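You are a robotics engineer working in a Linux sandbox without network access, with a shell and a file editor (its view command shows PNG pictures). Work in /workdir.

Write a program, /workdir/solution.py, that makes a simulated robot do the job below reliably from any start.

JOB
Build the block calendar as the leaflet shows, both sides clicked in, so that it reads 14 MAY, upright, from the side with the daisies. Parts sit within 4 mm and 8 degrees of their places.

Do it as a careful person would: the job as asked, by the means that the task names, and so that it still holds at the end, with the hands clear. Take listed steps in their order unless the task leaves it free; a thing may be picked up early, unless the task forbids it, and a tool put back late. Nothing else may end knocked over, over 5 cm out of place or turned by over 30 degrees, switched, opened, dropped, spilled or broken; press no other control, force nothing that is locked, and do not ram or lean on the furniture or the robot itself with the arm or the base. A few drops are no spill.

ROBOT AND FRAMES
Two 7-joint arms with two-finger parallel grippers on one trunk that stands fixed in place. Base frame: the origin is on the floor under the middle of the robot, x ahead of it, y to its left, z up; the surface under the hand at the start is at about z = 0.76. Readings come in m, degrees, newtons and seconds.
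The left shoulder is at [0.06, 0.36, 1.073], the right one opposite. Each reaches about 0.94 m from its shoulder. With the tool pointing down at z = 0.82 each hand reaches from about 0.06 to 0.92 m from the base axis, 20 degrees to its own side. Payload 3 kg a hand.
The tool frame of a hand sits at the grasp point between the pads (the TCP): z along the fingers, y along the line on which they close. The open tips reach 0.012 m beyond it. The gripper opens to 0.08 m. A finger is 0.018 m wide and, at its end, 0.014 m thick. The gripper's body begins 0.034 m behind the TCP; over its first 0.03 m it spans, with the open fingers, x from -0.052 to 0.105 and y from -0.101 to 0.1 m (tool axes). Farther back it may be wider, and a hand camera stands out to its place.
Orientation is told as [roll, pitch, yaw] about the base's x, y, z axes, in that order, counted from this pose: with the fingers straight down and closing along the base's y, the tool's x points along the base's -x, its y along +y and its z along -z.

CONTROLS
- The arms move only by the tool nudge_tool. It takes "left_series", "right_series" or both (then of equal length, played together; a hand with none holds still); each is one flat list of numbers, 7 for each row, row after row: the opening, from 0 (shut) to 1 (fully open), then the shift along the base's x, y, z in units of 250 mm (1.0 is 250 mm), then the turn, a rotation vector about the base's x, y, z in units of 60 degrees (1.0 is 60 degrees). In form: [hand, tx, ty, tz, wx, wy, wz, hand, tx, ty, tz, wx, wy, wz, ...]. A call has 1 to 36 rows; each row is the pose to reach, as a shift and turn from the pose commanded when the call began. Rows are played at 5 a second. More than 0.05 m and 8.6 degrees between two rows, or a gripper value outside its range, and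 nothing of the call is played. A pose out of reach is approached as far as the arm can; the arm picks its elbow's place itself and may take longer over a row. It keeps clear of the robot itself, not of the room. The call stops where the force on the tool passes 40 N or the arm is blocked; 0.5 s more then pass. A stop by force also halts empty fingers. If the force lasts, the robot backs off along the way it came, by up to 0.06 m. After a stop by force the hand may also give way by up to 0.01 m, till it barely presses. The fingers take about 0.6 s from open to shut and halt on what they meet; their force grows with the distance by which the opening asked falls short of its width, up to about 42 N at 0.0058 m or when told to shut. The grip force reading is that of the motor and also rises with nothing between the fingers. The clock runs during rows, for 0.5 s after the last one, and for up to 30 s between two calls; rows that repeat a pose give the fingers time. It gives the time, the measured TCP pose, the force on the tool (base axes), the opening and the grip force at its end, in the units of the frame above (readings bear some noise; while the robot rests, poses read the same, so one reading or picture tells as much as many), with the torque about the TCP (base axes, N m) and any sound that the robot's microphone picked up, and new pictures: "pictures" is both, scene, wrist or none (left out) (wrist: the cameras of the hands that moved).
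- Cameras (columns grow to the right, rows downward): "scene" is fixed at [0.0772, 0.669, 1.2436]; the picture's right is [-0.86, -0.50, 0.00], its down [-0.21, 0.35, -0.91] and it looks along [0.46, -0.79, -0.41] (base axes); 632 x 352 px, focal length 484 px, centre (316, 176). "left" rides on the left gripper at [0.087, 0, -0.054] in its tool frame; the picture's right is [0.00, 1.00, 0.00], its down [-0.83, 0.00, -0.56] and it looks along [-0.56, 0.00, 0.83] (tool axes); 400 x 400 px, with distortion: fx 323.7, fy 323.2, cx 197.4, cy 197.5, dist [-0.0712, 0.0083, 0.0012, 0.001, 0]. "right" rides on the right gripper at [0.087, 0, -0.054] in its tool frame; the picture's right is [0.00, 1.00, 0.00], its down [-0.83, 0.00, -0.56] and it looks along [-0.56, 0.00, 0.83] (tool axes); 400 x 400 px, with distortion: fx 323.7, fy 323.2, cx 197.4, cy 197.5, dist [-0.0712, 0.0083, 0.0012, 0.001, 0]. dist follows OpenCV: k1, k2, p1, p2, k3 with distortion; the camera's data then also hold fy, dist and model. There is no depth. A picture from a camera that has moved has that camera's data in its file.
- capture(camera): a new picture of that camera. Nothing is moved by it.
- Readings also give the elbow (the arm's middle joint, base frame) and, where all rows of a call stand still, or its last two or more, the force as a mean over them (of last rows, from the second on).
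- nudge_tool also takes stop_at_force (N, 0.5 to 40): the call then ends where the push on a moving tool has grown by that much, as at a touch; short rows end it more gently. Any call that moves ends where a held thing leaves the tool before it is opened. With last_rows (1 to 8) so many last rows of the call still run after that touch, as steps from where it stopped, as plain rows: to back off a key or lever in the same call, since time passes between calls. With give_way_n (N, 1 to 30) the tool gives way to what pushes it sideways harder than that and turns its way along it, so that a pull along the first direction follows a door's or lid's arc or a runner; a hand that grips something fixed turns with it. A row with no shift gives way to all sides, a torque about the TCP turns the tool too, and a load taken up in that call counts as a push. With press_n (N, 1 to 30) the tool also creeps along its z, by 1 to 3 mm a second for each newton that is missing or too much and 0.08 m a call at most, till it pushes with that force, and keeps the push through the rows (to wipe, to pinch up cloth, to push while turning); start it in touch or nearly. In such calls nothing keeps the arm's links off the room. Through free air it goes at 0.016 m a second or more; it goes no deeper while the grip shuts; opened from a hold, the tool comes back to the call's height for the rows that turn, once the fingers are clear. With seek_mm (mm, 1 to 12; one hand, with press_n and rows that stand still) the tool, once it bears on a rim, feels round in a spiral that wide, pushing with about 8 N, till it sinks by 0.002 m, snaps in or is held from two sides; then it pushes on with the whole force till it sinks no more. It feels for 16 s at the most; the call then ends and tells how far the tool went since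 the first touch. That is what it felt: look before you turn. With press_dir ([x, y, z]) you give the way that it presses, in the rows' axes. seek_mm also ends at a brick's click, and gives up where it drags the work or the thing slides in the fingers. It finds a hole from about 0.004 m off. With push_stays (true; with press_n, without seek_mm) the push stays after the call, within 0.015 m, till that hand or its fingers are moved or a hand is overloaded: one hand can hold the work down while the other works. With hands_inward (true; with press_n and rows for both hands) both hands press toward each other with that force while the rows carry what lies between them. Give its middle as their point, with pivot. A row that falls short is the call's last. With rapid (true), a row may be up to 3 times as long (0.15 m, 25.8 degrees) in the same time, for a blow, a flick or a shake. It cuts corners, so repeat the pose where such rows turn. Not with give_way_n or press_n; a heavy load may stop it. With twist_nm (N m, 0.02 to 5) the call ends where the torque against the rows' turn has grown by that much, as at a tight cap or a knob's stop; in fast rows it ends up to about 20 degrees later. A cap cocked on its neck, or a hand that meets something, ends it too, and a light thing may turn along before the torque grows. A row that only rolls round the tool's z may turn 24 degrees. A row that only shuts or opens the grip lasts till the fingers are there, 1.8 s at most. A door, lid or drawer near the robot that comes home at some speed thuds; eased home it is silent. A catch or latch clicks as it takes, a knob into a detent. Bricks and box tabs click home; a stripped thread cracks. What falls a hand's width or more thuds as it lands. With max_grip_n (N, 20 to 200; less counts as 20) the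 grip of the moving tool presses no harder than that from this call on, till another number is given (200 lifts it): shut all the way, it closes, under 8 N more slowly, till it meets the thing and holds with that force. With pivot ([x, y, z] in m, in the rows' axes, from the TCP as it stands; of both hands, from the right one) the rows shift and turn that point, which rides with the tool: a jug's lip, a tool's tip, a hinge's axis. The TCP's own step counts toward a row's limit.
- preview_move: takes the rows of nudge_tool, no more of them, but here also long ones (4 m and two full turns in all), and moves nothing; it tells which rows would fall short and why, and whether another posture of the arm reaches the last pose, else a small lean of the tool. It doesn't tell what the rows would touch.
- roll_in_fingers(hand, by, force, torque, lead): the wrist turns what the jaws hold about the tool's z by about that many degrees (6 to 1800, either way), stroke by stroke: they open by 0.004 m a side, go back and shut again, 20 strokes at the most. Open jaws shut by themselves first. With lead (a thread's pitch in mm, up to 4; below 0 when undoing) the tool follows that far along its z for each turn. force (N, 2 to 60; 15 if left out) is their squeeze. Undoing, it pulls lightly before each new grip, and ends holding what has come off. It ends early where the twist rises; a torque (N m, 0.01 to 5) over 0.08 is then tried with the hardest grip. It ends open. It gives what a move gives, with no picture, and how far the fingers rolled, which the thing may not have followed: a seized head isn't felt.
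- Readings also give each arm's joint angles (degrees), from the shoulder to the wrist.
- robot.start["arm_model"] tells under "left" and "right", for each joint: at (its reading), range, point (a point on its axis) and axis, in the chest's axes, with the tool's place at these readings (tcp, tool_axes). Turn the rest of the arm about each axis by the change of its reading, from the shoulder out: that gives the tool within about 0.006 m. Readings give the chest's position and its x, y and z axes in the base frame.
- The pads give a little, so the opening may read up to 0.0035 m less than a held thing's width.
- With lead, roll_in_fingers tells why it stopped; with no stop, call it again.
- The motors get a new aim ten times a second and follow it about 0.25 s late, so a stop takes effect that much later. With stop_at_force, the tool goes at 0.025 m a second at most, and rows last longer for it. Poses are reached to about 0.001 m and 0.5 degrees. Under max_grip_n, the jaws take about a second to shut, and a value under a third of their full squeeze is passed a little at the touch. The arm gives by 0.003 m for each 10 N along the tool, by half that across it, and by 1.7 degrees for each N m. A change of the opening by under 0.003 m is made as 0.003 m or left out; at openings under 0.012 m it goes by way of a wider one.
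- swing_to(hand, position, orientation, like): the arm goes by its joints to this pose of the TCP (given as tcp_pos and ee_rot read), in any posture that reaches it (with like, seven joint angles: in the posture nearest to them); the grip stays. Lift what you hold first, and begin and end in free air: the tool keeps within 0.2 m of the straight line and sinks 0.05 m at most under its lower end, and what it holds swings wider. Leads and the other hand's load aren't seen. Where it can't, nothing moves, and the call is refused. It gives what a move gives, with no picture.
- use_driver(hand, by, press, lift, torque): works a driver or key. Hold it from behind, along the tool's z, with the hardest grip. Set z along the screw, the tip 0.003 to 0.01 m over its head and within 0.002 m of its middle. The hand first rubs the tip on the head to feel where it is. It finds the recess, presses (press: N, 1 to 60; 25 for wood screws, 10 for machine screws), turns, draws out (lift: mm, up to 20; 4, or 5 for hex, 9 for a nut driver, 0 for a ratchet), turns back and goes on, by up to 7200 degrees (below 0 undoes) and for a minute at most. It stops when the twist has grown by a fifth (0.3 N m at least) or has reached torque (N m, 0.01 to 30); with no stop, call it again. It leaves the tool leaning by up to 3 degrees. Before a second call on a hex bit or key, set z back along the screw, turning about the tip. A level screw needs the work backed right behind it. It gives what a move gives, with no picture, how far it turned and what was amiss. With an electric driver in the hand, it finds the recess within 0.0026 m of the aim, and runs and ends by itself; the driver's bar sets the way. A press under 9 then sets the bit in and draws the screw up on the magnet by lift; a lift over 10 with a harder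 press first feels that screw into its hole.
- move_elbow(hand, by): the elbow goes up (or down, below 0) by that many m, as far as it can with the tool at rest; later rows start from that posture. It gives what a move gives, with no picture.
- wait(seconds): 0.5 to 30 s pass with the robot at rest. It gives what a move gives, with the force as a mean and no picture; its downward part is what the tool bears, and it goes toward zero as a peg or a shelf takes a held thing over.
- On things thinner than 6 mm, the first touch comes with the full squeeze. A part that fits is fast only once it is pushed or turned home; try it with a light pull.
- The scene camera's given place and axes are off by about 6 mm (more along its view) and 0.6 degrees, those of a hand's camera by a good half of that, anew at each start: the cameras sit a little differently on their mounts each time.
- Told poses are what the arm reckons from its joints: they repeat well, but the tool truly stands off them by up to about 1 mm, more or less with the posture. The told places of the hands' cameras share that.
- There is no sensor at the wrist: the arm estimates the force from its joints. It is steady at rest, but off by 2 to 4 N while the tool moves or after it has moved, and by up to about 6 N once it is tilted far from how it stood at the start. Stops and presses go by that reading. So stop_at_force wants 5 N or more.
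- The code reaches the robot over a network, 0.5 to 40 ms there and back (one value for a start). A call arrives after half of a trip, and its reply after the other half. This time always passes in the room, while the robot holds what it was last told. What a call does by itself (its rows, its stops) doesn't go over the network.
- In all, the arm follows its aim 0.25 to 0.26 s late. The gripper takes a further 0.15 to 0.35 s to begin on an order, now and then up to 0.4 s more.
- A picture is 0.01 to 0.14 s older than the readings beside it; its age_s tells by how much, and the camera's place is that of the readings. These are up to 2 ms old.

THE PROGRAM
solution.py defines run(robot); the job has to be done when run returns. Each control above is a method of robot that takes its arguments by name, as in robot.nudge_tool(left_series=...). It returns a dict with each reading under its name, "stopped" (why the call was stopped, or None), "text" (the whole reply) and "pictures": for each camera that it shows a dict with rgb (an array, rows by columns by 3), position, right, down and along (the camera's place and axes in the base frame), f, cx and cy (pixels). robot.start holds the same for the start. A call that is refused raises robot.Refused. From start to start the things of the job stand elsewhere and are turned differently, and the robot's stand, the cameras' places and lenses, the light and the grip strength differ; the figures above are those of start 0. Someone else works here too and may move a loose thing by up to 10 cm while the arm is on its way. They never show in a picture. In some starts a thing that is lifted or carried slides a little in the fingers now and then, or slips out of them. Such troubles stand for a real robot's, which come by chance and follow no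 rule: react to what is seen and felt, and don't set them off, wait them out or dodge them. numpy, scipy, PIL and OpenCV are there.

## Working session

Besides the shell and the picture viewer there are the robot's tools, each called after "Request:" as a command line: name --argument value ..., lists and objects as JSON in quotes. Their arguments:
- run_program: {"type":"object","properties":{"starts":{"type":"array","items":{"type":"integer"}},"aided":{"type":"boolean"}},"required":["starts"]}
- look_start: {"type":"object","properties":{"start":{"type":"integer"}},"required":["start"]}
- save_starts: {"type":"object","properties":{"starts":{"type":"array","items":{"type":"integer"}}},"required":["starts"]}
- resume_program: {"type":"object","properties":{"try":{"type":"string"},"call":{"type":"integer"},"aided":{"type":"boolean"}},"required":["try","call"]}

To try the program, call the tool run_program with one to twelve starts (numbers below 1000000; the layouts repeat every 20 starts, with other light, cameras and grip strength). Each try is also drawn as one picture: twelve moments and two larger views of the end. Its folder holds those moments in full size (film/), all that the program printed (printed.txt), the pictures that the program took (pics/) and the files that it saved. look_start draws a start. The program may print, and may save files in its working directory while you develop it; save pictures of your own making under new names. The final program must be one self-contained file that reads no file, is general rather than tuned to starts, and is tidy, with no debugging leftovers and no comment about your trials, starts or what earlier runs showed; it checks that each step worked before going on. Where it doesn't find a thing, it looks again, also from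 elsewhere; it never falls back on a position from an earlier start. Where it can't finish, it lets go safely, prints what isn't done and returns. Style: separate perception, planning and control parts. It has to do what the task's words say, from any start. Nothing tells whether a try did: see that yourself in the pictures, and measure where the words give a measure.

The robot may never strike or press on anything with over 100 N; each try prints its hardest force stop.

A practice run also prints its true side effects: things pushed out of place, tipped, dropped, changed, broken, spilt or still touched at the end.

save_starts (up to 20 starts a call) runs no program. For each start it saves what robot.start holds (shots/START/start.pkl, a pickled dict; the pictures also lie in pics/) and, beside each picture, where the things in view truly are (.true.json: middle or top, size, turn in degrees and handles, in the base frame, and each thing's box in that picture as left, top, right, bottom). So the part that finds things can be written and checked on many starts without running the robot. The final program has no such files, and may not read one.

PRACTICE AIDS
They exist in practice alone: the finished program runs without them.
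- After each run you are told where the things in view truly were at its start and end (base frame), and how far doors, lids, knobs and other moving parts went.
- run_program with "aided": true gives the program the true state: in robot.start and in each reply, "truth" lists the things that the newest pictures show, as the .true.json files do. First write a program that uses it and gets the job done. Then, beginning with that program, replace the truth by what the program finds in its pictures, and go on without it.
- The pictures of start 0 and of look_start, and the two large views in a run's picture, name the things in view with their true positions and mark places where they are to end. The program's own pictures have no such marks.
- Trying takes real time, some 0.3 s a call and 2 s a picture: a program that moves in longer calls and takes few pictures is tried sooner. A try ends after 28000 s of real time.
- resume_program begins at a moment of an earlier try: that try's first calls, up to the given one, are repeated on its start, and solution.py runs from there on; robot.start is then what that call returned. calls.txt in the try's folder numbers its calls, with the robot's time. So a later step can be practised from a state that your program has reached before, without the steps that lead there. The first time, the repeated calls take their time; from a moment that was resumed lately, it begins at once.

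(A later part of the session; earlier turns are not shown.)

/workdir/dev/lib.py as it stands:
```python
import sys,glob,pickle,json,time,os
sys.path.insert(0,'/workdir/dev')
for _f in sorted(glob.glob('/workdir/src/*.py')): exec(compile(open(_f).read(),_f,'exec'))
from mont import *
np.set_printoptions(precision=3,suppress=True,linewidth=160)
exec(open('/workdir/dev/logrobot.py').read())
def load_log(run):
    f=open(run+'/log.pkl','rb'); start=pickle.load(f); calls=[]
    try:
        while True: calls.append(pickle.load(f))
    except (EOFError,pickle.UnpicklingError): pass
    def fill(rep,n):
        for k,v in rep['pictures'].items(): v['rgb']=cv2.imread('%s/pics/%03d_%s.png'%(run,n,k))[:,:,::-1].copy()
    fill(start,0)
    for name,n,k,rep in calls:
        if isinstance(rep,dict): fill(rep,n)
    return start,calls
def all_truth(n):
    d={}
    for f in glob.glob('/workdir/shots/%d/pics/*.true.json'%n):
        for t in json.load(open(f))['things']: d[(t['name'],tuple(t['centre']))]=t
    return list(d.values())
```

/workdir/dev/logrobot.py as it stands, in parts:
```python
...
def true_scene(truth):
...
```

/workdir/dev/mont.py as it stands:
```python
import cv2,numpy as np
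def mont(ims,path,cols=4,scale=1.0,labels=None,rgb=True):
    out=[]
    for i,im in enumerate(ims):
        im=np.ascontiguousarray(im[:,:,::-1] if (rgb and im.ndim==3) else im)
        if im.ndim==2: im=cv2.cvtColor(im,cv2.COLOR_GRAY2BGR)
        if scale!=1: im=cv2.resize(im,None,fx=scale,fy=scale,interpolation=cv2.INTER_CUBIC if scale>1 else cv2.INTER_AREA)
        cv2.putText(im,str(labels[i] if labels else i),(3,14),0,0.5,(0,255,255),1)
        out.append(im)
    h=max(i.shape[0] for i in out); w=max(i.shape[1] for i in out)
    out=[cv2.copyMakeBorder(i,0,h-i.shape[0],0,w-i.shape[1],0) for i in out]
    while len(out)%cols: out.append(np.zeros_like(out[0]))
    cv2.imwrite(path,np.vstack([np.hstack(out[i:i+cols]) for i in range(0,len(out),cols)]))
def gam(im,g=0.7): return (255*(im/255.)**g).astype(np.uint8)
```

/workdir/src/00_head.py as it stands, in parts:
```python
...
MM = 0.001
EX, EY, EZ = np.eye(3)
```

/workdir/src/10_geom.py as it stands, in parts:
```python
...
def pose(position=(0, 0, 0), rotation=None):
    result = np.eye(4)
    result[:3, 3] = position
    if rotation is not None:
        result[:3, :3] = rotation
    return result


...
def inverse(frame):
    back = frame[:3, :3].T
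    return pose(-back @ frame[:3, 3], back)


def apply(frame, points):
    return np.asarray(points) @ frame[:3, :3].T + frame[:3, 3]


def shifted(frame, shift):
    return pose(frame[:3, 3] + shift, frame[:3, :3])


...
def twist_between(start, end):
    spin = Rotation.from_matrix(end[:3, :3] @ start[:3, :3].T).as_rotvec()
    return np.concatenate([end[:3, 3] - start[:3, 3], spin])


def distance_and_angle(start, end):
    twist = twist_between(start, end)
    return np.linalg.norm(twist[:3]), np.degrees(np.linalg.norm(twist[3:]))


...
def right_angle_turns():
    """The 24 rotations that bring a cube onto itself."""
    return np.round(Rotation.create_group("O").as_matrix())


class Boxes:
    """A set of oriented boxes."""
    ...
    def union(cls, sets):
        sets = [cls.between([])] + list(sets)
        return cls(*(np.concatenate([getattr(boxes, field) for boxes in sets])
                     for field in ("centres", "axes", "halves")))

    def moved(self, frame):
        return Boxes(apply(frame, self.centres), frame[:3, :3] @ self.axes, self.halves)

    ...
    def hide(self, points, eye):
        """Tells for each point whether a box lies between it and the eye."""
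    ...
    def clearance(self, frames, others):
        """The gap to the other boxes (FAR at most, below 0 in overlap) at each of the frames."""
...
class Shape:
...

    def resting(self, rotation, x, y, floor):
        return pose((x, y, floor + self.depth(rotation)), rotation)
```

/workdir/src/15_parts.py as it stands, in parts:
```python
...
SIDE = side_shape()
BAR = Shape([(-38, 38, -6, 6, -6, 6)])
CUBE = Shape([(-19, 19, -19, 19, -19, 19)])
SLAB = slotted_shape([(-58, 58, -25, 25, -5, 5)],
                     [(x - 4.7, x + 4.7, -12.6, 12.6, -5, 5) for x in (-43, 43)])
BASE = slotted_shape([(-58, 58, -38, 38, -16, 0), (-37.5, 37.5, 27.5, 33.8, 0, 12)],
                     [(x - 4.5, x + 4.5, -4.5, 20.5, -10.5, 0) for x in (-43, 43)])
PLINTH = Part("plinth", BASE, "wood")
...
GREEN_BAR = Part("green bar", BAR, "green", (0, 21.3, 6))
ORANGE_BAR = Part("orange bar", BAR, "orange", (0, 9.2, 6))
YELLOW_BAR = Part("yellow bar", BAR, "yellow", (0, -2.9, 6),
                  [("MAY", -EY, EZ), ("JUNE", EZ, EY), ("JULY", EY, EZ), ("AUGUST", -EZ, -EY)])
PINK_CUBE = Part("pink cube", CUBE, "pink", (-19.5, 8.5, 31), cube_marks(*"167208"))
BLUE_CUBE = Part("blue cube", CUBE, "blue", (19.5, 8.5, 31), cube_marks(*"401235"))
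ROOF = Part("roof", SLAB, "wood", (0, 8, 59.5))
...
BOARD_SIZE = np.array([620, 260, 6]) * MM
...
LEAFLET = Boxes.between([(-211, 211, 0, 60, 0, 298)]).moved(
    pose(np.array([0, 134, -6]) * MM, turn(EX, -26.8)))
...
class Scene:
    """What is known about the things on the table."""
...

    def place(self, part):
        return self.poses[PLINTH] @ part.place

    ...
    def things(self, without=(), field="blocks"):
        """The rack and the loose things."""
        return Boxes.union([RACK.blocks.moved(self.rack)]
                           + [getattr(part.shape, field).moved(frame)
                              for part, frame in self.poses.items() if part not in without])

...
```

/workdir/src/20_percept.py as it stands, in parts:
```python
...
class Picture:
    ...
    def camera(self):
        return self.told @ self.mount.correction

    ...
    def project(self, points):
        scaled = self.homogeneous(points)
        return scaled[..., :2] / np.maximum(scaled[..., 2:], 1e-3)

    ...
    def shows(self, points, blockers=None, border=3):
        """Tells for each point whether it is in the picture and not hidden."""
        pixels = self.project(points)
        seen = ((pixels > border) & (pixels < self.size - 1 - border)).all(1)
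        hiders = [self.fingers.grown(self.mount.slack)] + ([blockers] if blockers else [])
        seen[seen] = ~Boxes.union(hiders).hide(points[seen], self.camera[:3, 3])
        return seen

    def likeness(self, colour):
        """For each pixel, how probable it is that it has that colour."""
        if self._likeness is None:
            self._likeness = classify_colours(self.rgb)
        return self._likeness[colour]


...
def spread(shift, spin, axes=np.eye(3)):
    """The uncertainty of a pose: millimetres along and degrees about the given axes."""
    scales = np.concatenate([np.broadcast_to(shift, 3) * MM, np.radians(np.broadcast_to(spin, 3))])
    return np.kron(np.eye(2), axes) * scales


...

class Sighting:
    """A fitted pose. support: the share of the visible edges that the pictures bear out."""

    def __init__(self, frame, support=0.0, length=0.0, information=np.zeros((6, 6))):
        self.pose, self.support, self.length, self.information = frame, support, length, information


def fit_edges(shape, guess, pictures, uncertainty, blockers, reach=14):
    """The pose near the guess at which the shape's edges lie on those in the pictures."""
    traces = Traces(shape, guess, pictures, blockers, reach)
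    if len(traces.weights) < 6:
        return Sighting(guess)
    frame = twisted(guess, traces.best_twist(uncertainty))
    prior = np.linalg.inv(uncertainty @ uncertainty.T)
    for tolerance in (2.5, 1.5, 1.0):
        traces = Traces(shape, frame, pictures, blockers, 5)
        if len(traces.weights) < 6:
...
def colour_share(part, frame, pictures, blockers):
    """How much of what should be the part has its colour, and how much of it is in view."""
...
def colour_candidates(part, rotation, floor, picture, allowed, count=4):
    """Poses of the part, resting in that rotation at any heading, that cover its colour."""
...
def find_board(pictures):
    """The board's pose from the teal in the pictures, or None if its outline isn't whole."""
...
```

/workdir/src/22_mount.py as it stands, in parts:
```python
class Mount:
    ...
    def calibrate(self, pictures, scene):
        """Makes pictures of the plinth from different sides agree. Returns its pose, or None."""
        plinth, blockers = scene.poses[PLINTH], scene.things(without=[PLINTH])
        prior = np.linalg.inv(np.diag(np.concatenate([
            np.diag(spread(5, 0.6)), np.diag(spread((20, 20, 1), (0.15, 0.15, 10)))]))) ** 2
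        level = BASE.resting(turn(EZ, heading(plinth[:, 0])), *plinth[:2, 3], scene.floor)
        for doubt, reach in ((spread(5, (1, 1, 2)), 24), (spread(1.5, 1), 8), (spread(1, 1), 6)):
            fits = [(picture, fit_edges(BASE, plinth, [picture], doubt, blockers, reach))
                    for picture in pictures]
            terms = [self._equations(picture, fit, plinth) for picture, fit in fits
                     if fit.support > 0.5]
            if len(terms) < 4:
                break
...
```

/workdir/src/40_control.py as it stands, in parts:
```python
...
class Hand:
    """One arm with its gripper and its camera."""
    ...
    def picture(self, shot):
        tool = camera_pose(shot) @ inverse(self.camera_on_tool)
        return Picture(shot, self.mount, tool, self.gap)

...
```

Request:
run_program --starts '[8,11,1,2,3,5,13,18]' --aided true

```text
start 8: the program ran to its end; ended at 84 s after 51 calls; force stops 0; side effects: none; picture: runs/012_start8/film.png
truly, at the start (base frame, m): green month bar middle [0.652, -0.359, 0.772], turned 111.0 degrees; orange month bar middle [0.788, -0.332, 0.772], turned 110.0 degrees; yellow month bar middle [0.724, -0.333, 0.772], turned -56.0 degrees; pink date cube middle [0.801, -0.221, 0.785], turned 139.0 degrees; blue date cube middle [0.742, 0.212, 0.785], turned 90.0 degrees; calendar roof middle [0.672, -0.105, 0.771], turned 97.0 degrees; calendar side middle [0.815, 0.133, 0.809], turned -90.0 degrees; calendar side middle [0.815, 0.087, 0.809], turned -90.0 degrees; teal work board middle [0.745, -0.09, 0.77], turned -90.0 degrees; calendar plinth middle [0.777, -0.09, 0.78], turned -90.0 degrees
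truly, at the end (base frame, m): green month bar middle [0.652, -0.359, 0.772], turned 111.0 degrees; orange month bar middle [0.788, -0.332, 0.772], turned 110.0 degrees; yellow month bar middle [0.724, -0.333, 0.772], turned -56.0 degrees; pink date cube middle [0.801, -0.221, 0.785], turned 139.0 degrees; blue date cube middle [0.742, 0.212, 0.785], turned 90.0 degrees; calendar roof middle [0.672, -0.105, 0.771], turned 97.0 degrees; calendar side middle [0.815, 0.133, 0.809], turned -90.0 degrees; calendar side middle [0.815, 0.087, 0.809], turned -90.0 degrees
truly, parts that move: label maker print key slides from 0 (shut) to 2 (open) mm: -0 at the start, -0 to -0 on the way, -0 at the end; top right drawer cabinet drawer slides from 0 (shut) to 315 (open) mm: 0 at the start, 0 to 0 on the way, 0 at the end; lemon print bag clip lever turns from 0 (shut) to 20 (open) degrees: -0 at the start, -0 to -0 on the way, -0 at the end; grey floral bag clip lever turns from 0 (shut) to 20 (open) degrees: -0 at the start, -0 to -0 on the way, -0 at the end; second right drawer cabinet drawer slides from 0 (shut) to 315 (open) mm: 0 at the start, 0 to 0 on the way, 0 at the end; embosser lever turns from -22 (shut) to 2 (open) degrees: -22 at the start, -22 to -22 on the way, -22 at the end
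83.6

start 11: the program ran to its end; ended at 88 s after 51 calls; force stops 0; side effects: none; picture: runs/012_start11/film.png
truly, at the start (base frame, m): green month bar middle [0.489, -0.289, 0.772], turned 38.0 degrees; orange month bar middle [0.595, -0.246, 0.772], turned -105.0 degrees; yellow month bar middle [0.555, -0.178, 0.772], turned -168.0 degrees; pink date cube middle [0.544, 0.237, 0.785], turned 60.0 degrees; blue date cube middle [0.466, 0.07, 0.785], turned 126.0 degrees; calendar roof middle [0.47, -0.09, 0.771], turned -90.0 degrees; calendar side middle [0.615, 0.183, 0.809], turned -90.0 degrees; calendar side middle [0.615, 0.137, 0.809], turned -90.0 degrees; calendar leaflet middle [0.776, -0.041, 0.893], turned -90.0 degrees; long marker cap middle [0.771, 0.282, 0.775], turned 83.0 degrees; white pencil middle [0.825, 0.287, 0.774], turned 83.0 degrees; lilac crystal pen middle [0.805, 0.298, 0.774], turned 85.0 degrees; black twin marker middle [0.836, 0.274, 0.775], turned 83.0 degrees; beaded pen middle [0.855, 0.258, 0.775], turned 85.0 degrees; flower sticky note pad middle [0.884, 0.212, 0.772], turned -90.0 degrees; biscuit clip lever middle [0.904, 0.211, 0.786], turned to -0.0 degrees (shut 0.0, open 16.0)
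truly, at the end (base frame, m): green month bar middle [0.489, -0.289, 0.772], turned 38.0 degrees; orange month bar middle [0.595, -0.246, 0.772], turned -105.0 degrees; yellow month bar middle [0.555, -0.178, 0.772], turned -168.0 degrees; blue date cube middle [0.466, 0.07, 0.785], turned 126.0 degrees; calendar roof middle [0.47, -0.09, 0.771], turned -90.0 degrees; box lid middle [0.77, -0.41, 0.857], turned -90.0 degrees; gift box middle [0.77, -0.41, 0.808], turned -90.0 degrees
truly, parts that move: biscuit clip lever turns from 0 (shut) to 16 (open) degrees: -0 at the start, -0 to -0 on the way, -0 at the end; label maker print key slides from 0 (shut) to 2 (open) mm: -0 at the start, -0 to -0 on the way, -0 at the end; label maker space key slides from 0 (shut) to 2 (open) mm: -0 at the start, -0 to -0 on the way, -0 at the end; label maker delete key slides from 0 (shut) to 2 (open) mm: -0 at the start, -0 to -0 on the way, -0 at the end; lemon print bag clip lever turns from 0 (shut) to 20 (open) degrees: -0 at the start, -0 to -0 on the way, -0 at the end; grey floral bag clip lever turns from 0 (shut) to 20 (open) degrees: -0 at the start, -0 to -0 on the way, -0 at the end; correction tape supply reel turns from 0 (shut) to 360 (open) degrees: -0 at the start, -0 to -0 on the way, -0 at the end; embosser lever turns from -22 (shut) to 2 (open) degrees: -22 at the start, -22 to -22 on the way, -22 at the end
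87.7

start 1: the program ran to its end; ended at 88 s after 51 calls; force stops 0; side effects: none; picture: runs/012_start1/film.png
truly, at the start (base frame, m): green month bar middle [0.644, -0.269, 0.772], turned 107.0 degrees; orange month bar middle [0.774, -0.223, 0.772], turned 69.0 degrees; yellow month bar middle [0.721, -0.116, 0.772], turned -140.0 degrees; pink date cube middle [0.7, 0.287, 0.785], turned -34.0 degrees; blue date cube middle [0.728, 0.118, 0.785], turned 49.0 degrees; calendar roof middle [0.625, 0.014, 0.771], turned -75.0 degrees; calendar side middle [0.765, 0.233, 0.809], turned -90.0 degrees; calendar side middle [0.765, 0.187, 0.809], turned -90.0 degrees; teal work board middle [0.695, 0.01, 0.77], turned -90.0 degrees; calendar plinth middle [0.727, 0.01, 0.78], turned -90.0 degrees; long marker cap middle [0.921, 0.332, 0.775], turned 83.0 degrees; box lid middle [0.92, -0.36, 0.857], turned -90.0 degrees; lemon print bag clip lever middle [0.927, 0.432, 0.781], turned to -0.0 degrees (shut 0.0, open 20.0); lilac crystal pen middle [0.955, 0.348, 0.774], turned 85.0 degrees; lemon print bag clip middle [0.93, 0.433, 0.775], turned -69.0 degrees
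truly, at the end (base frame, m): green month bar middle [0.644, -0.269, 0.772], turned 107.0 degrees; orange month bar middle [0.774, -0.223, 0.772], turned 69.0 degrees; yellow month bar middle [0.721, -0.116, 0.772], turned -140.0 degrees; pink date cube middle [0.7, 0.287, 0.785], turned -34.0 degrees; blue date cube middle [0.728, 0.118, 0.785], turned 49.0 degrees; calendar roof middle [0.625, 0.014, 0.771], turned -75.0 degrees; calendar side middle [0.765, 0.233, 0.809], turned -90.0 degrees; calendar side middle [0.765, 0.187, 0.809], turned -90.0 degrees
truly, parts that move: lemon print bag clip lever turns from 0 (shut) to 20 (open) degrees: -0 at the start, -0 to -0 on the way, -0 at the end; top right drawer cabinet drawer slides from 0 (shut) to 315 (open) mm: 0 at the start, 0 to 0 on the way, 0 at the end; grey floral bag clip lever turns from 0 (shut) to 20 (open) degrees: -0 at the start, -0 to -0 on the way, -0 at the end; embosser lever turns from -22 (shut) to 2 (open) degrees: -22 at the start, -22 to -22 on the way, -22 at the end
88.2

start 2: the program ran to its end; ended at 91 s after 51 calls; force stops 0; side effects: none; picture: runs/012_start2/film.png
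truly, at the start (base frame, m): green month bar middle [0.749, -0.284, 0.772], turned 83.0 degrees; orange month bar middle [0.573, -0.041, 0.772], turned -29.0 degrees; yellow month bar middle [0.572, -0.196, 0.772], turned 115.0 degrees; pink date cube middle [0.632, -0.149, 0.785], turned 95.0 degrees; blue date cube middle [0.596, 0.227, 0.785], turned -105.0 degrees; calendar roof middle [0.581, -0.336, 0.771], turned -2.0 degrees; calendar side middle [0.715, 0.183, 0.809], turned -90.0 degrees; calendar side middle [0.715, 0.137, 0.809], turned -90.0 degrees; teal work board middle [0.645, -0.04, 0.77], turned -90.0 degrees; calendar plinth middle [0.677, -0.04, 0.78], turned -90.0 degrees; long marker cap middle [0.871, 0.282, 0.775], turned 83.0 degrees; lemon print bag clip lever middle [0.878, 0.382, 0.781], turned to -0.0 degrees (shut 0.0, open 20.0); lilac crystal pen middle [0.905, 0.298, 0.774], turned 85.0 degrees; lemon print bag clip middle [0.88, 0.383, 0.775], turned -69.0 degrees; white pencil middle [0.925, 0.287, 0.774], turned 83.0 degrees; grey floral bag clip lever middle [0.87, 0.418, 0.781], turned to -0.0 degrees (shut 0.0, open 20.0)
truly, at the end (base frame, m): green month bar middle [0.749, -0.284, 0.772], turned 83.0 degrees; orange month bar middle [0.573, -0.041, 0.772], turned -29.0 degrees; yellow month bar middle [0.572, -0.196, 0.772], turned 115.0 degrees; pink date cube middle [0.632, -0.149, 0.785], turned 95.0 degrees; blue date cube middle [0.596, 0.227, 0.785], turned -105.0 degrees; calendar roof middle [0.581, -0.336, 0.771], turned -2.0 degrees; calendar side middle [0.715, 0.183, 0.809], turned -90.0 degrees; calendar side middle [0.715, 0.137, 0.809], turned -90.0 degrees
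truly, parts that move: lemon print bag clip lever turns from 0 (shut) to 20 (open) degrees: -0 at the start, -0 to -0 on the way, -0 at the end; grey floral bag clip lever turns from 0 (shut) to 20 (open) degrees: -0 at the start, -0 to -0 on the way, -0 at the end; top right drawer cabinet drawer slides from 0 (shut) to 315 (open) mm: 0 at the start, 0 to 0 on the way, 0 at the end; embosser lever turns from -22 (shut) to 2 (open) degrees: -22 at the start, -22 to -22 on the way, -22 at the end; biscuit clip lever turns from 0 (shut) to 16 (open) degrees: -0 at the start, -0 to -0 on the way, -0 at the end; second right drawer cabinet drawer slides from 0 (shut) to 315 (open) mm: 0 at the start, 0 to 0 on the way, 0 at the end
90.6

start 3: the program ran to its end; ended at 89 s after 51 calls; force stops 0; side effects: none; picture: runs/012_start3/film.png
truly, at the start (base frame, m): green month bar middle [0.73, -0.102, 0.772], turned 60.0 degrees; orange month bar middle [0.69, -0.005, 0.772], turned -53.0 degrees; yellow month bar middle [0.545, -0.083, 0.772], turned -56.0 degrees; pink date cube middle [0.657, 0.208, 0.785], turned 41.0 degrees; blue date cube middle [0.655, 0.392, 0.785], turned 167.0 degrees; calendar roof middle [0.57, 0.06, 0.771], turned -90.0 degrees; calendar side middle [0.715, 0.333, 0.809], turned -90.0 degrees; calendar side middle [0.715, 0.287, 0.809], turned -90.0 degrees; calendar plinth middle [0.677, 0.11, 0.78], turned -90.0 degrees; teal work board middle [0.645, 0.11, 0.77], turned -90.0 degrees; box lid middle [0.87, -0.26, 0.857], turned -90.0 degrees; gift box middle [0.87, -0.26, 0.808], turned -90.0 degrees; calendar leaflet middle [0.876, 0.109, 0.893], turned -90.0 degrees; blue card offcut middle [0.91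, -0.121, 0.76], turned -28.0 degrees
truly, at the end (base frame, m): yellow month bar middle [0.545, -0.083, 0.772], turned -56.0 degrees; pink date cube middle [0.657, 0.208, 0.785], turned 41.0 degrees; blue date cube middle [0.655, 0.392, 0.785], turned 167.0 degrees; calendar roof middle [0.57, 0.06, 0.771], turned -90.0 degrees; calendar side middle [0.715, 0.333, 0.809], turned -90.0 degrees; calendar side middle [0.715, 0.287, 0.809], turned -90.0 degrees
truly, parts that move: top right drawer cabinet drawer slides from 0 (shut) to 315 (open) mm: 0 at the start, 0 to 0 on the way, 0 at the end; lemon print bag clip lever turns from 0 (shut) to 20 (open) degrees: -0 at the start, -0 to -0 on the way, -0 at the end; second right drawer cabinet drawer slides from 0 (shut) to 315 (open) mm: 0 at the start, 0 to 0 on the way, 0 at the end
89.4

start 5: the program ran to its end; ended at 87 s after 51 calls; force stops 0; side effects: none; picture: runs/012_start5/film.png
truly, at the start (base frame, m): green month bar middle [0.683, -0.141, 0.772], turned 38.0 degrees; orange month bar middle [0.615, -0.052, 0.772], turned -32.0 degrees; yellow month bar middle [0.695, -0.055, 0.772], turned 60.0 degrees; pink date cube middle [0.647, 0.417, 0.785], turned -12.0 degrees; blue date cube middle [0.659, 0.284, 0.785], turned -15.0 degrees; calendar roof middle [0.59, 0.075, 0.771], turned -88.0 degrees; calendar side middle [0.765, 0.333, 0.809], turned -90.0 degrees; calendar side middle [0.765, 0.287, 0.809], turned -90.0 degrees; teal work board middle [0.695, 0.11, 0.77], turned -90.0 degrees; calendar plinth middle [0.727, 0.11, 0.78], turned -90.0 degrees
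truly, at the end (base frame, m): green month bar middle [0.683, -0.141, 0.772], turned 38.0 degrees; orange month bar middle [0.615, -0.052, 0.772], turned -32.0 degrees; yellow month bar middle [0.695, -0.055, 0.772], turned 60.0 degrees; pink date cube middle [0.647, 0.417, 0.785], turned -12.0 degrees; blue date cube middle [0.659, 0.284, 0.785], turned -15.0 degrees; calendar roof middle [0.59, 0.075, 0.771], turned -88.0 degrees; calendar side middle [0.765, 0.333, 0.809], turned -90.0 degrees; calendar side middle [0.765, 0.287, 0.809], turned -90.0 degrees
truly, parts that move: top right drawer cabinet drawer slides from 0 (shut) to 315 (open) mm: 0 at the start, 0 to 0 on the way, 0 at the end; lemon print bag clip lever turns from 0 (shut) to 20 (open) degrees: -0 at the start, -0 to -0 on the way, -0 at the end; grey floral bag clip lever turns from 0 (shut) to 20 (open) degrees: -0 at the start, -0 to -0 on the way, -0 at the end; second right drawer cabinet drawer slides from 0 (shut) to 315 (open) mm: 0 at the start, 0 to 0 on the way, 0 at the end
87.3

start 13: the program ran to its end; ended at 89 s after 51 calls; force stops 0; side effects: none; picture: runs/012_start13/film.png
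truly, at the start (base frame, m): green month bar middle [0.63, -0.26, 0.772], turned -105.0 degrees; orange month bar middle [0.668, -0.004, 0.772], turned -13.0 degrees; yellow month bar middle [0.779, -0.228, 0.772], turned 21.0 degrees; pink date cube middle [0.633, 0.068, 0.785], turned -89.0 degrees; blue date cube middle [0.733, 0.149, 0.785], turned -89.0 degrees; calendar roof middle [0.67, -0.09, 0.771], turned -90.0 degrees; calendar side middle [0.815, 0.183, 0.809], turned -90.0 degrees; calendar side middle [0.815, 0.137, 0.809], turned -90.0 degrees; calendar plinth middle [0.777, -0.04, 0.78], turned -90.0 degrees; teal work board middle [0.745, -0.04, 0.77], turned -90.0 degrees; box lid middle [0.97, -0.41, 0.857], turned -90.0 degrees; calendar leaflet middle [0.976, -0.041, 0.893], turned -90.0 degrees; gift box middle [0.97, -0.41, 0.808], turned -90.0 degrees
truly, at the end (base frame, m): green month bar middle [0.63, -0.26, 0.772], turned -105.0 degrees; orange month bar middle [0.668, -0.004, 0.772], turned -13.0 degrees; yellow month bar middle [0.779, -0.228, 0.772], turned 21.0 degrees; pink date cube middle [0.633, 0.068, 0.785], turned -89.0 degrees; blue date cube middle [0.733, 0.149, 0.785], turned -89.0 degrees; calendar roof middle [0.67, -0.09, 0.771], turned -90.0 degrees; calendar side middle [0.815, 0.183, 0.809], turned -90.0 degrees; calendar side middle [0.815, 0.137, 0.809], turned -90.0 degrees
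truly, parts that move: top right drawer cabinet drawer slides from 0 (shut) to 315 (open) mm: 0 at the start, 0 to 0 on the way, 0 at the end; second right drawer cabinet drawer slides from 0 (shut) to 315 (open) mm: 0 at the start, 0 to 0 on the way, 0 at the end
89.4

start 18: the program ran to its end; ended at 88 s after 51 calls; force stops 0; side effects: none; picture: runs/012_start18/film.png
truly, at the start (base frame, m): green month bar middle [0.602, -0.037, 0.772], turned 31.0 degrees; orange month bar middle [0.759, -0.068, 0.772], turned 94.0 degrees; yellow month bar middle [0.691, -0.169, 0.772], turned 15.0 degrees; pink date cube middle [0.569, 0.329, 0.785], turned 161.0 degrees; blue date cube middle [0.714, -0.034, 0.785], turned -165.0 degrees; calendar roof middle [0.6, 0.196, 0.771], turned -28.0 degrees; calendar side middle [0.715, 0.283, 0.809], turned -90.0 degrees; calendar side middle [0.715, 0.237, 0.809], turned -90.0 degrees; calendar plinth middle [0.677, 0.06, 0.78], turned -90.0 degrees; teal work board middle [0.645, 0.06, 0.77], turned -90.0 degrees; box lid middle [0.87, -0.31, 0.857], turned -90.0 degrees; gift box middle [0.87, -0.31, 0.808], turned -90.0 degrees; calendar leaflet middle [0.876, 0.059, 0.893], turned -90.0 degrees; blue card offcut middle [0.91, -0.171, 0.76], turned -28.0 degrees
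truly, at the end (base frame, m): green month bar middle [0.602, -0.037, 0.772], turned 31.0 degrees; orange month bar middle [0.759, -0.068, 0.772], turned 94.0 degrees; yellow month bar middle [0.691, -0.169, 0.772], turned 15.0 degrees; pink date cube middle [0.569, 0.329, 0.785], turned 161.0 degrees; blue date cube middle [0.714, -0.034, 0.785], turned -165.0 degrees; calendar roof middle [0.6, 0.196, 0.771], turned -28.0 degrees; calendar side middle [0.715, 0.283, 0.809], turned -90.0 degrees; calendar side middle [0.715, 0.237, 0.809], turned -90.0 degrees
truly, parts that move: top right drawer cabinet drawer slides from 0 (shut) to 315 (open) mm: 0 at the start, 0 to 0 on the way, 0 at the end; lemon print bag clip lever turns from 0 (shut) to 20 (open) degrees: -0 at the start, -0 to -0 on the way, -0 at the end; grey floral bag clip lever turns from 0 (shut) to 20 (open) degrees: -0 at the start, -0 to -0 on the way, -0 at the end; second right drawer cabinet drawer slides from 0 (shut) to 315 (open) mm: 0 at the start, 0 to 0 on the way, 0 at the end
88.2
```

```bash
cd /workdir; cat >> dev/lib.py <<'EOF'
class Stub: pass
def load_collect(run):
    start,calls=load_log(run); r=Stub(); r.start=start; H={h:Hand(r,h) for h in('left','right')}
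    pics=[('start',h,H[h].picture(start['pictures'][h])) for h in H]; truth={}
    for name,n,k,rep in [('',0,0,start)]+calls:
        if name=='capture': last=rep
        if name=='note': pics.append((k['tag'],k['hand'],H[k['hand']].picture(last['pictures'][k['hand']])))
        elif 'truth' in rep:
            for t in rep['truth']: truth[t['name'],round(t['centre'][1],2) if 'side' in t['name'] else 0]=t
    return H,pics,true_scene(list(truth.values())),truth
def fmt(tw): return ' '.join('%5.1f'%v for v in np.r_[tw[:3]*1000,np.degrees(tw[3:])])
def draw(pic,items,scale=2,g=.7):
    im=cv2.resize(gam(pic.rgb,g),None,fx=scale,fy=scale,interpolation=cv2.INTER_CUBIC)
    for shape,frame,*rest in items:
        E=apply(frame,shape.edges); t=np.linspace(0,1,25)[:,None]
        P=(E[:,:1]+t*(E[:,1:]-E[:,:1])).reshape(-1,3)
        P=P[pic.shows(P,Boxes.union([shape.solids.moved(frame)]+rest))]
        for u in pic.project(P): cv2.circle(im,tuple(int(v) for v in (u+.5)*scale),0,(255,0,0),-1)
    return im
COLLECT=['runs/011_start0','runs/011_start12']+sorted(glob.glob('runs/012_start*'))
EOF
cat > /tmp/t.py <<'EOF'
exec(open('/workdir/dev/lib.py').read())
for run in COLLECT:
    H,pics,sc,truth=load_collect(run)
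    t=time.time(); b=find_board([p for tag,h,p in pics if tag in('start','survey')])
    print(run,'board',None if b is None else fmt(twist_between(sc.board,b)),'%.1fs'%(time.time()-t))
    for h in H:
        P=[p for tag,hh,p in pics if tag=='calib' and hh==h]
        t=time.time(); pl=H[h].mount.calibrate(P,sc)
        if pl is None: print('  ',h,'FAILED'); continue
        fits=[fit_edges(BASE,pl,[p],spread(1,1),sc.things([PLINTH]),6) for p in P]
        res=np.array([twist_between(pl,f.pose) for f in fits])
        print('  ',h,'mount',fmt(twist_between(np.eye(4),H[h].mount.correction)),'| plinth',fmt(twist_between(sc.poses[PLINTH],pl)),'| rms',fmt(np.sqrt((res**2).mean(0))),'sup %.2f'%min(f.support for f in fits),'%.1fs'%(time.time()-t))
EOF
python3 /tmp/t.py
```

```text
[ WARN:0@0.255] global loadsave.cpp:275 findDecoder imread_('runs/011_start0/pics/007_left.png'): can't open/read file: check file path/integrity
Traceback (most recent call last):
  File "/tmp/t.py", line 3, in <module>
    H,pics,sc,truth=load_collect(run)
                    ~~~~~~~~~~~~^^^^^
  File "<string>", line 25, in load_collect
  File "<string>", line 16, in load_log
  File "<string>", line 13, in fill
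TypeError: 'NoneType' object is not subscriptable
```

```bash
cd /workdir; ls runs/011_start0/pics | grep png | tr '\n' ' '; head -12 runs/011_start0/calls.txt; python3 -c "
import pickle
f=open('runs/011_start0/log.pkl','rb'); pickle.load(f)
for i in range(14): c=pickle.load(f); print(c[0],c[1])"
```

```text
000_left.png 000_right.png 000_scene.png 002_left.png 004_right.png 008_left.png 011_left.png 013_left.png 016_left.png 018_left.png 021_left.png 023_left.png 026_left.png 028_left.png 030_left.png 033_left.png 038_right.png 041_right.png 043_right.png 046_right.png 048_right.png 051_right.png 053_right.png 056_right.png 058_right.png 060_right.png 1 1.8 s nudge_tool
2 1.8 s capture
3 3.6 s nudge_tool
4 3.6 s capture
5 6.6 s nudge_tool
6 10.2 s nudge_tool
7 10.2 s capture
8 13.6 s nudge_tool
9 13.6 s capture
10 17.1 s nudge_tool
11 17.2 s capture
12 20.7 s nudge_tool
nudge_tool 1
capture 2
note 2
nudge_tool 3
capture 4
note 4
nudge_tool 5
nudge_tool 6
capture 7
note 7
nudge_tool 8
capture 9
note 9
nudge_tool 10
```

```bash
cd /workdir; python3 - <<'EOF'
p='dev/lib.py'; s=open(p).read()
s=s.replace("""    def fill(rep,n):
        for k,v in rep['pictures'].items(): v['rgb']=cv2.imread('%s/pics/%03d_%s.png'%(run,n,k))[:,:,::-1].copy()
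""","""    files={k:sorted(glob.glob('%s/pics/*_%s.png'%(run,k)),key=lambda f:int(os.path.basename(f).split('_')[0])) for k in('left','right','scene')}
    def fill(rep,n):
        for k,v in rep['pictures'].items(): v['file']=files[k].pop(0); v['rgb']=cv2.imread(v['file'])[:,:,::-1].copy()
""")
open(p,'w').write(s)
EOF
python3 /tmp/t.py
```

```text
runs/011_start0 board   3.5  -2.5   0.0   0.0   0.0  -0.0 0.4s
   left mount   0.4  -3.2   4.9  -0.2   0.1   0.0 | plinth   0.0  -0.5  -0.7   0.1  -0.2  -0.1 | rms   0.2   0.2   0.3   0.2   0.2   0.1 sup 0.78 0.6s
   right mount  -1.8  -4.4   3.8   0.1  -0.1  -0.1 | plinth   0.0  -1.0  -0.3   0.0  -0.0  -0.0 | rms   0.1   0.2   0.3   0.2   0.1   0.1 sup 0.81 0.6s
runs/011_start12 board  -2.0  -1.0   0.0   0.0   0.0  -0.0 0.3s
   left mount   2.0   1.1  -1.6  -0.3  -0.1  -0.2 | plinth  -0.7   1.1  -0.4   0.1   0.2   0.1 | rms   0.2   0.1   0.3   0.1   0.1   0.0 sup 0.83 0.6s
   right mount  -1.9   2.6   1.8   0.1   0.4  -0.1 | plinth  -0.4   0.8  -0.5   0.1  -0.1   0.0 | rms   0.1   0.2   0.3   0.3   0.1   0.1 sup 0.84 0.6s
runs/012_start1 board   2.0  -1.5   0.0   0.0   0.0  -0.0 0.4s
   left mount  -0.3   0.2 -12.4   0.1  -0.0  -0.3 | plinth   0.5   0.3   0.1   0.1  -0.2   0.1 | rms   0.2   0.2   0.4   0.3   0.4   0.1 sup 0.89 0.6s
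   right mount  -1.8   1.2   1.5   0.3  -0.0   0.1 | plinth   0.6  -0.7  -0.5   0.1  -0.2  -0.4 | rms   0.2   0.1   0.3   0.2   0.2   0.1 sup 0.88 0.6s
runs/012_start11 board   2.0   2.0   0.0   0.0   0.0  -0.0 0.3s
   left mount  -2.5  -0.7   3.3   0.1  -0.1   0.2 | plinth   0.2   0.1  -0.3  -0.0  -0.1  -0.1 | rms   0.1   0.1   0.3   0.3   0.2   0.1 sup 0.86 0.6s
   right mount   0.3  -0.7  -1.4   0.4   0.1  -0.1 | plinth   0.4   0.9  -0.6   0.0  -0.0   0.0 | rms   0.1   0.2   0.3   0.2   0.3   0.1 sup 0.82 0.6s
runs/012_start13 board  -3.0   0.5   0.0   0.0   0.0  -0.0 0.3s
   left mount  -1.8   3.6  -5.2  -0.2   0.2   0.1 | plinth   1.1   0.0  -0.4   0.1  -0.0   0.1 | rms   0.2   0.2   0.3   0.2   0.3   0.1 sup 0.80 0.7s
   right mount   0.1  -0.1  -5.9  -0.0  -0.1   0.4 | plinth  -0.7  -0.2  -0.3   0.2   0.1  -0.5 | rms   0.1   0.1   0.5   0.2   0.3   0.1 sup 0.87 0.6s
runs/012_start18 board  -0.2   2.5   0.0   0.0   0.0  -0.5 0.3s
   left mount  -2.4  -1.3   2.3   0.1  -0.3   0.1 | plinth   0.5  -0.5  -0.4  -0.0  -0.1  -0.1 | rms   0.3   0.1   0.3   0.3   0.3   0.2 sup 0.82 0.6s
   right mount  -0.7   4.0   1.1  -0.2   0.3   0.1 | plinth   1.3  -0.2  -0.7  -0.0  -0.0  -0.1 | rms   0.1   0.1   0.2   0.3   0.2   0.1 sup 0.87 0.7s
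runs/012_start2 board  -2.0  -1.0   0.0   0.0   0.0  -0.0 0.3s
   left mount   0.3   1.4   2.3   0.1  -0.1   0.0 | plinth  -0.9  -0.7  -0.5   0.0   0.0   0.2 | rms   0.2   0.2   0.2   0.2   0.3   0.1 sup 0.86 0.6s
   right mount   4.2  -0.4  -2.8  -0.4   0.1   0.2 | plinth  -0.7  -0.6  -0.7   0.1  -0.0   0.1 | rms   0.3   0.2   0.4   0.1   0.3   0.1 sup 0.89 0.6s
runs/012_start3 board  -5.0  -2.5   0.0   0.0   0.0  -0.0 0.3s
   left mount  -3.2   4.4  -3.6  -0.0   0.1   0.7 | plinth  -0.6  -0.4  -0.6   0.1   0.0  -0.4 | rms   0.2   0.2   0.1   0.1   0.1   0.1 sup 0.80 0.7s
   right mount  -0.1   1.2  -3.2  -0.3   0.2   0.2 | plinth  -0.9  -0.9  -0.4   0.0  -0.0  -0.0 | rms   0.1   0.1   0.3   0.2   0.3   0.1 sup 0.75 0.6s
runs/012_start5 board   0.5  -2.5   0.0   0.0   0.0  -0.0 0.4s
   left mount  -0.1  -0.2  -3.0  -0.1   0.0   0.4 | plinth   1.1   0.5  -0.3   0.2  -0.0  -0.1 | rms   0.1   0.1   0.2   0.1   0.2   0.1 sup 0.88 0.5s
   right mount   1.0   1.6   0.1  -0.0   0.2   0.0 | plinth   0.8   0.0  -0.7   0.1   0.0  -0.2 | rms   0.1   0.2   0.2   0.2   0.1   0.1 sup 0.77 0.6s
runs/012_start8 board   2.0  -1.4   0.0   0.0   0.0   0.5 0.3s
   left mount   0.4   1.8   4.7  -0.0  -0.0   0.3 | plinth  -0.4   0.9   0.3   0.0  -0.1   0.1 | rms   0.3   0.1   0.4   0.2   0.3   0.2 sup 0.78 0.6s
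   right mount   0.1   1.4   1.3   0.3   0.4   0.2 | plinth   0.2   1.0   0.2   0.0  -0.0  -0.2 | rms   0.2   0.3   0.2   0.1   0.2   0.1 sup 0.77 0.7s
```

```bash
cd /workdir; sed -i 's/np.diag(spread(5, 0.6)), np.diag(spread((20, 20, 1)/np.diag(spread((4, 4, 8), 0.6)), np.diag(spread((20, 20, 1)/' src/22_mount.py
python3 - <<'EOF'
p='/workdir/src/20_percept.py'; s=open(p).read()
s=s.replace('''class Sighting:
    """A fitted pose. support: the share of the visible edges that the pictures bear out."""

    def __init__(self, frame, support=0.0, length=0.0, information=np.zeros((6, 6))):
        self.pose, self.support, self.length, self.information = frame, support, length, information
''','''class Sighting:
    """A fitted pose.

    support: the share of the visible edges that the pictures bear out
    length: how many pieces of edge are visible
    colour: the share of the visible faces that has the part's colour
    """

    def __init__(self, frame, support=0.0, length=0.0, information=np.zeros((6, 6))):
        self.pose, self.support, self.length, self.information = frame, support, length, information
        self.colour = self.in_view = 0.0

    @property
    def merit(self):
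        return self.support * min(self.colour / 0.6, 1.0) * min(self.in_view / 0.5, 1.0)
''')
open(p,'w').write(s)
p='/workdir/src/10_geom.py'; s=open(p).read()
s=s.replace('''    def resting(self, rotation, x, y, floor):''','''    def stances(self):
        """One rotation for each way in which the shape can lie on a level top."""
        found = []
        for rotation in sorted(right_angle_turns(), key=lambda option: -np.trace(option)):
            stands_on_a_face = np.ptp(self.corners @ rotation[2]) < 2.1 * self.half.min()
            if stands_on_a_face and not any(np.allclose(rotation[2] @ same[:3, :3], other[2])
                                            for same in self.symmetries for other in found):
                found.append(rotation)
        return found or [np.eye(3)]

    def resting(self, rotation, x, y, floor):''')
open(p,'w').write(s)
p='/workdir/src/15_parts.py'; s=open(p).read()
s=s.replace('''    def place(self, part):''','''    def on_board(self, points, margin=0.0):
        return (np.abs(apply(inverse(self.board), points)[..., :2])
                < BOARD_SIZE[:2] / 2 + margin).all(-1)

    def place(self, part):''')
open(p,'w').write(s)
EOF
cat > src/24_find.py <<'EOF'


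def refine(part, guess, pictures, scene, uncertainty, reach=14):
    """The part as the pictures show it near the guess."""
    blockers = Boxes.union([scene.things([part], "solids"), LEAFLET.moved(scene.board)])
    sighting = fit_edges(part.shape, guess, pictures, uncertainty, blockers, reach)
    sighting.colour, sighting.in_view = colour_share(part, sighting.pose, pictures, blockers)
    return sighting


def search(part, pictures, scene):
    """The best sighting of the part lying anywhere on the board or close around it."""
    shape, others = part.shape, scene.things([part])
    slack = max(picture.mount.slack for picture in pictures) / MM
    leaflet = LEAFLET.moved(scene.board)
    guesses = []
    for picture in pictures:
        def allowed(points):
            return scene.on_board(points, 0.07) & ~leaflet.hide(points, picture.camera[:3, 3])

        for rotation in shape.stances():
            for guess in colour_candidates(part, rotation, scene.floor, picture, allowed):
                if not scene.on_board(guess[:3, 3]):
                    guess = shifted(guess, -BOARD_SIZE[2] * EZ)
                if shape.blocks.clearance(guess, others)[0] > -(4 + slack) * MM:
                    guesses.append(guess)
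    uncertainty = spread((2 + slack, 2 + slack, slack), (2, 2, 6))
    sightings = [refine(part, guess, pictures, scene, uncertainty) for guess in guesses]
    return max(sightings, key=lambda sighting: sighting.merit, default=Sighting(np.eye(4)))
EOF
cat > /tmp/t.py <<'EOF'
exec(open('/workdir/dev/lib.py').read())
print([len(s.stances()) for s in (BASE,SLAB,BAR,CUBE,SIDE)])
def err(p,f,T):
    f=min([f@s for s in p.shape.symmetries],key=lambda o:distance_and_angle(o,T)[1]); return twist_between(T,f)
for run in COLLECT:
    H,pics,tr,truth=load_collect(run)
    S=[p for tag,h,p in pics if tag in('survey',)]
    sc=Scene(find_board([p for tag,h,p in pics if tag in('start','survey')]))
    out=[]
    for p in [PLINTH,ROOF,PINK_CUBE,BLUE_CUBE,GREEN_BAR,ORANGE_BAR,YELLOW_BAR]:
        t=time.time(); s=search(p,S,sc); sc.poses[p]=s.pose
        d,a=np.linalg.norm(err(p,s.pose,tr.poses[p])[:3])*1000,np.degrees(np.linalg.norm(err(p,s.pose,tr.poses[p])[3:]))
        out.append('%s %.0fmm %.0f° s%.2f c%.2f'%(p.name[:4],d,a,s.support,s.colour)+(' v%.1f'%s.in_view if s.in_view<.9 else ''))
        if p is PLINTH:
            for h in H: H[h].mount.calibrate([q for tag,hh,q in pics if tag=='calib' and hh==h],tr)
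    print(run[-7:],' | '.join(out),'%.1fs'%(time.time()-t))
EOF
python3 /tmp/t.py
```

```text
[1, 1, 1, 1, 1]
_start0 plin 6mm 1° s0.79 c0.68 | roof 597mm 11° s0.57 c0.73 | pink 1mm 1° s0.97 c0.79 | blue 4mm 3° s0.82 c0.97 | gree 2mm 0° s0.93 c0.99 | oran 2mm 2° s1.00 c0.50 | yell 1mm 1° s0.70 c0.91 0.1s
start12 plin 457mm 93° s0.37 c0.81 | roof 244mm 7° s0.40 c0.77 | pink 3mm 3° s1.00 c0.76 | blue 3mm 3° s0.86 c0.82 | gree 2mm 3° s0.89 c0.97 | oran 2mm 0° s0.74 c0.55 | yell 2mm 1° s0.88 c0.88 0.1s
_start1 plin 411mm 2° s0.61 c0.71 | roof 442mm 17° s0.65 c0.79 v0.9 | pink 2mm 2° s0.89 c0.81 | blue 1mm 1° s0.87 c0.86 | gree 3mm 1° s1.00 c0.95 | oran 24mm 2° s0.88 c0.50 | yell 14mm 1° s0.82 c0.63 0.0s
start11 plin 4mm 1° s0.82 c0.75 | roof 505mm 4° s0.65 c0.79 | pink 0mm 1° s0.92 c0.87 | blue 1mm 1° s0.81 c0.81 | gree 1mm 1° s0.92 c0.99 | oran 16mm 1° s0.90 c0.52 | yell 2mm 0° s1.00 c0.93 0.0s
start13 plin 319mm 1° s0.48 c0.89 | roof 137mm 3° s0.31 c0.63 | pink 1mm 1° s0.79 c0.93 | blue 1mm 2° s0.81 c0.86 | gree 2mm 0° s1.00 c0.97 | oran 13mm 1° s0.77 c0.74 v0.7 | yell 4mm 1° s0.80 c0.77 0.0s
start18 plin 418mm 1° s0.35 c0.84 | roof 246mm 63° s0.37 c0.75 | pink 0mm 2° s0.96 c0.82 | blue 1mm 1° s0.87 c0.83 v0.8 | gree 10mm 1° s0.73 c0.61 | oran 16mm 3° s0.79 c0.73 v0.8 | yell 1mm 1° s1.00 c0.90 0.0s
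_start2 plin 395mm 179° s0.58 c0.79 | roof 316mm 88° s0.53 c0.65 | pink 1mm 2° s1.00 c0.81 | blue 1mm 4° s0.97 c0.88 | gree 2mm 0° s0.67 c0.66 | oran 1mm 0° s0.88 c0.57 | yell 17mm 1° s0.81 c0.65 0.0s
_start3 plin 443mm 179° s0.49 c0.84 | roof 86mm 89° s0.29 c0.61 | pink 2mm 2° s1.00 c0.80 | blue 2mm 2° s1.00 c0.83 v0.9 | gree 3mm 1° s0.90 c0.92 | oran 1035mm 53° s0.00 c0.00 v0.0 | yell 2mm 0° s0.68 c0.90 0.0s
_start5 plin 358mm 1° s0.55 c0.80 | roof 137mm 3° s0.87 c0.84 | pink 8mm 1° s1.00 c0.85 | blue 2mm 1° s1.00 c0.82 | gree 1mm 2° s1.00 c0.93 | oran 1mm 0° s0.74 c0.57 | yell 2mm 1° s0.72 c0.93 0.1s
_start8 plin 362mm 1° s0.46 c0.89 | roof 162mm 8° s0.40 c0.69 | pink 10mm 44° s0.67 c0.49 | blue 6mm 1° s0.81 c0.85 | gree 2mm 1° s1.00 c0.96 | oran 1152mm 70° s0.00 c0.00 v0.0 | yell 6mm 0° s0.95 c0.59 0.0s
```

```bash
cd /workdir; cat > /tmp/v.py <<'EOF'
exec(open('/workdir/dev/lib.py').read())
PAL={'teal':(0,110,110),'cream':(255,255,255),'wood':(170,120,70),'green':(0,255,0),'orange':(255,90,0),'yellow':(255,255,0),'pink':(255,100,200),'blue':(0,80,255),'purple':(120,0,200)}
def cls(p): return sum(p.likeness(c)[...,None]*np.array(v) for c,v in PAL.items()).astype(np.uint8)
ims=[];ims2=[]
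for run in ['runs/012_start3','runs/012_start8','runs/012_start1','runs/012_start18']:
    H,pics,tr,truth=load_collect(run)
    p=[p for tag,h,p in pics if tag=='survey'][1]
    ims.append(p.rgb.astype(np.uint8)); ims2.append(cls(p))
mont(ims+ims2,'dev/m.png',4,.9)
EOF
python3 /tmp/v.py
```

```text
(no output)
```

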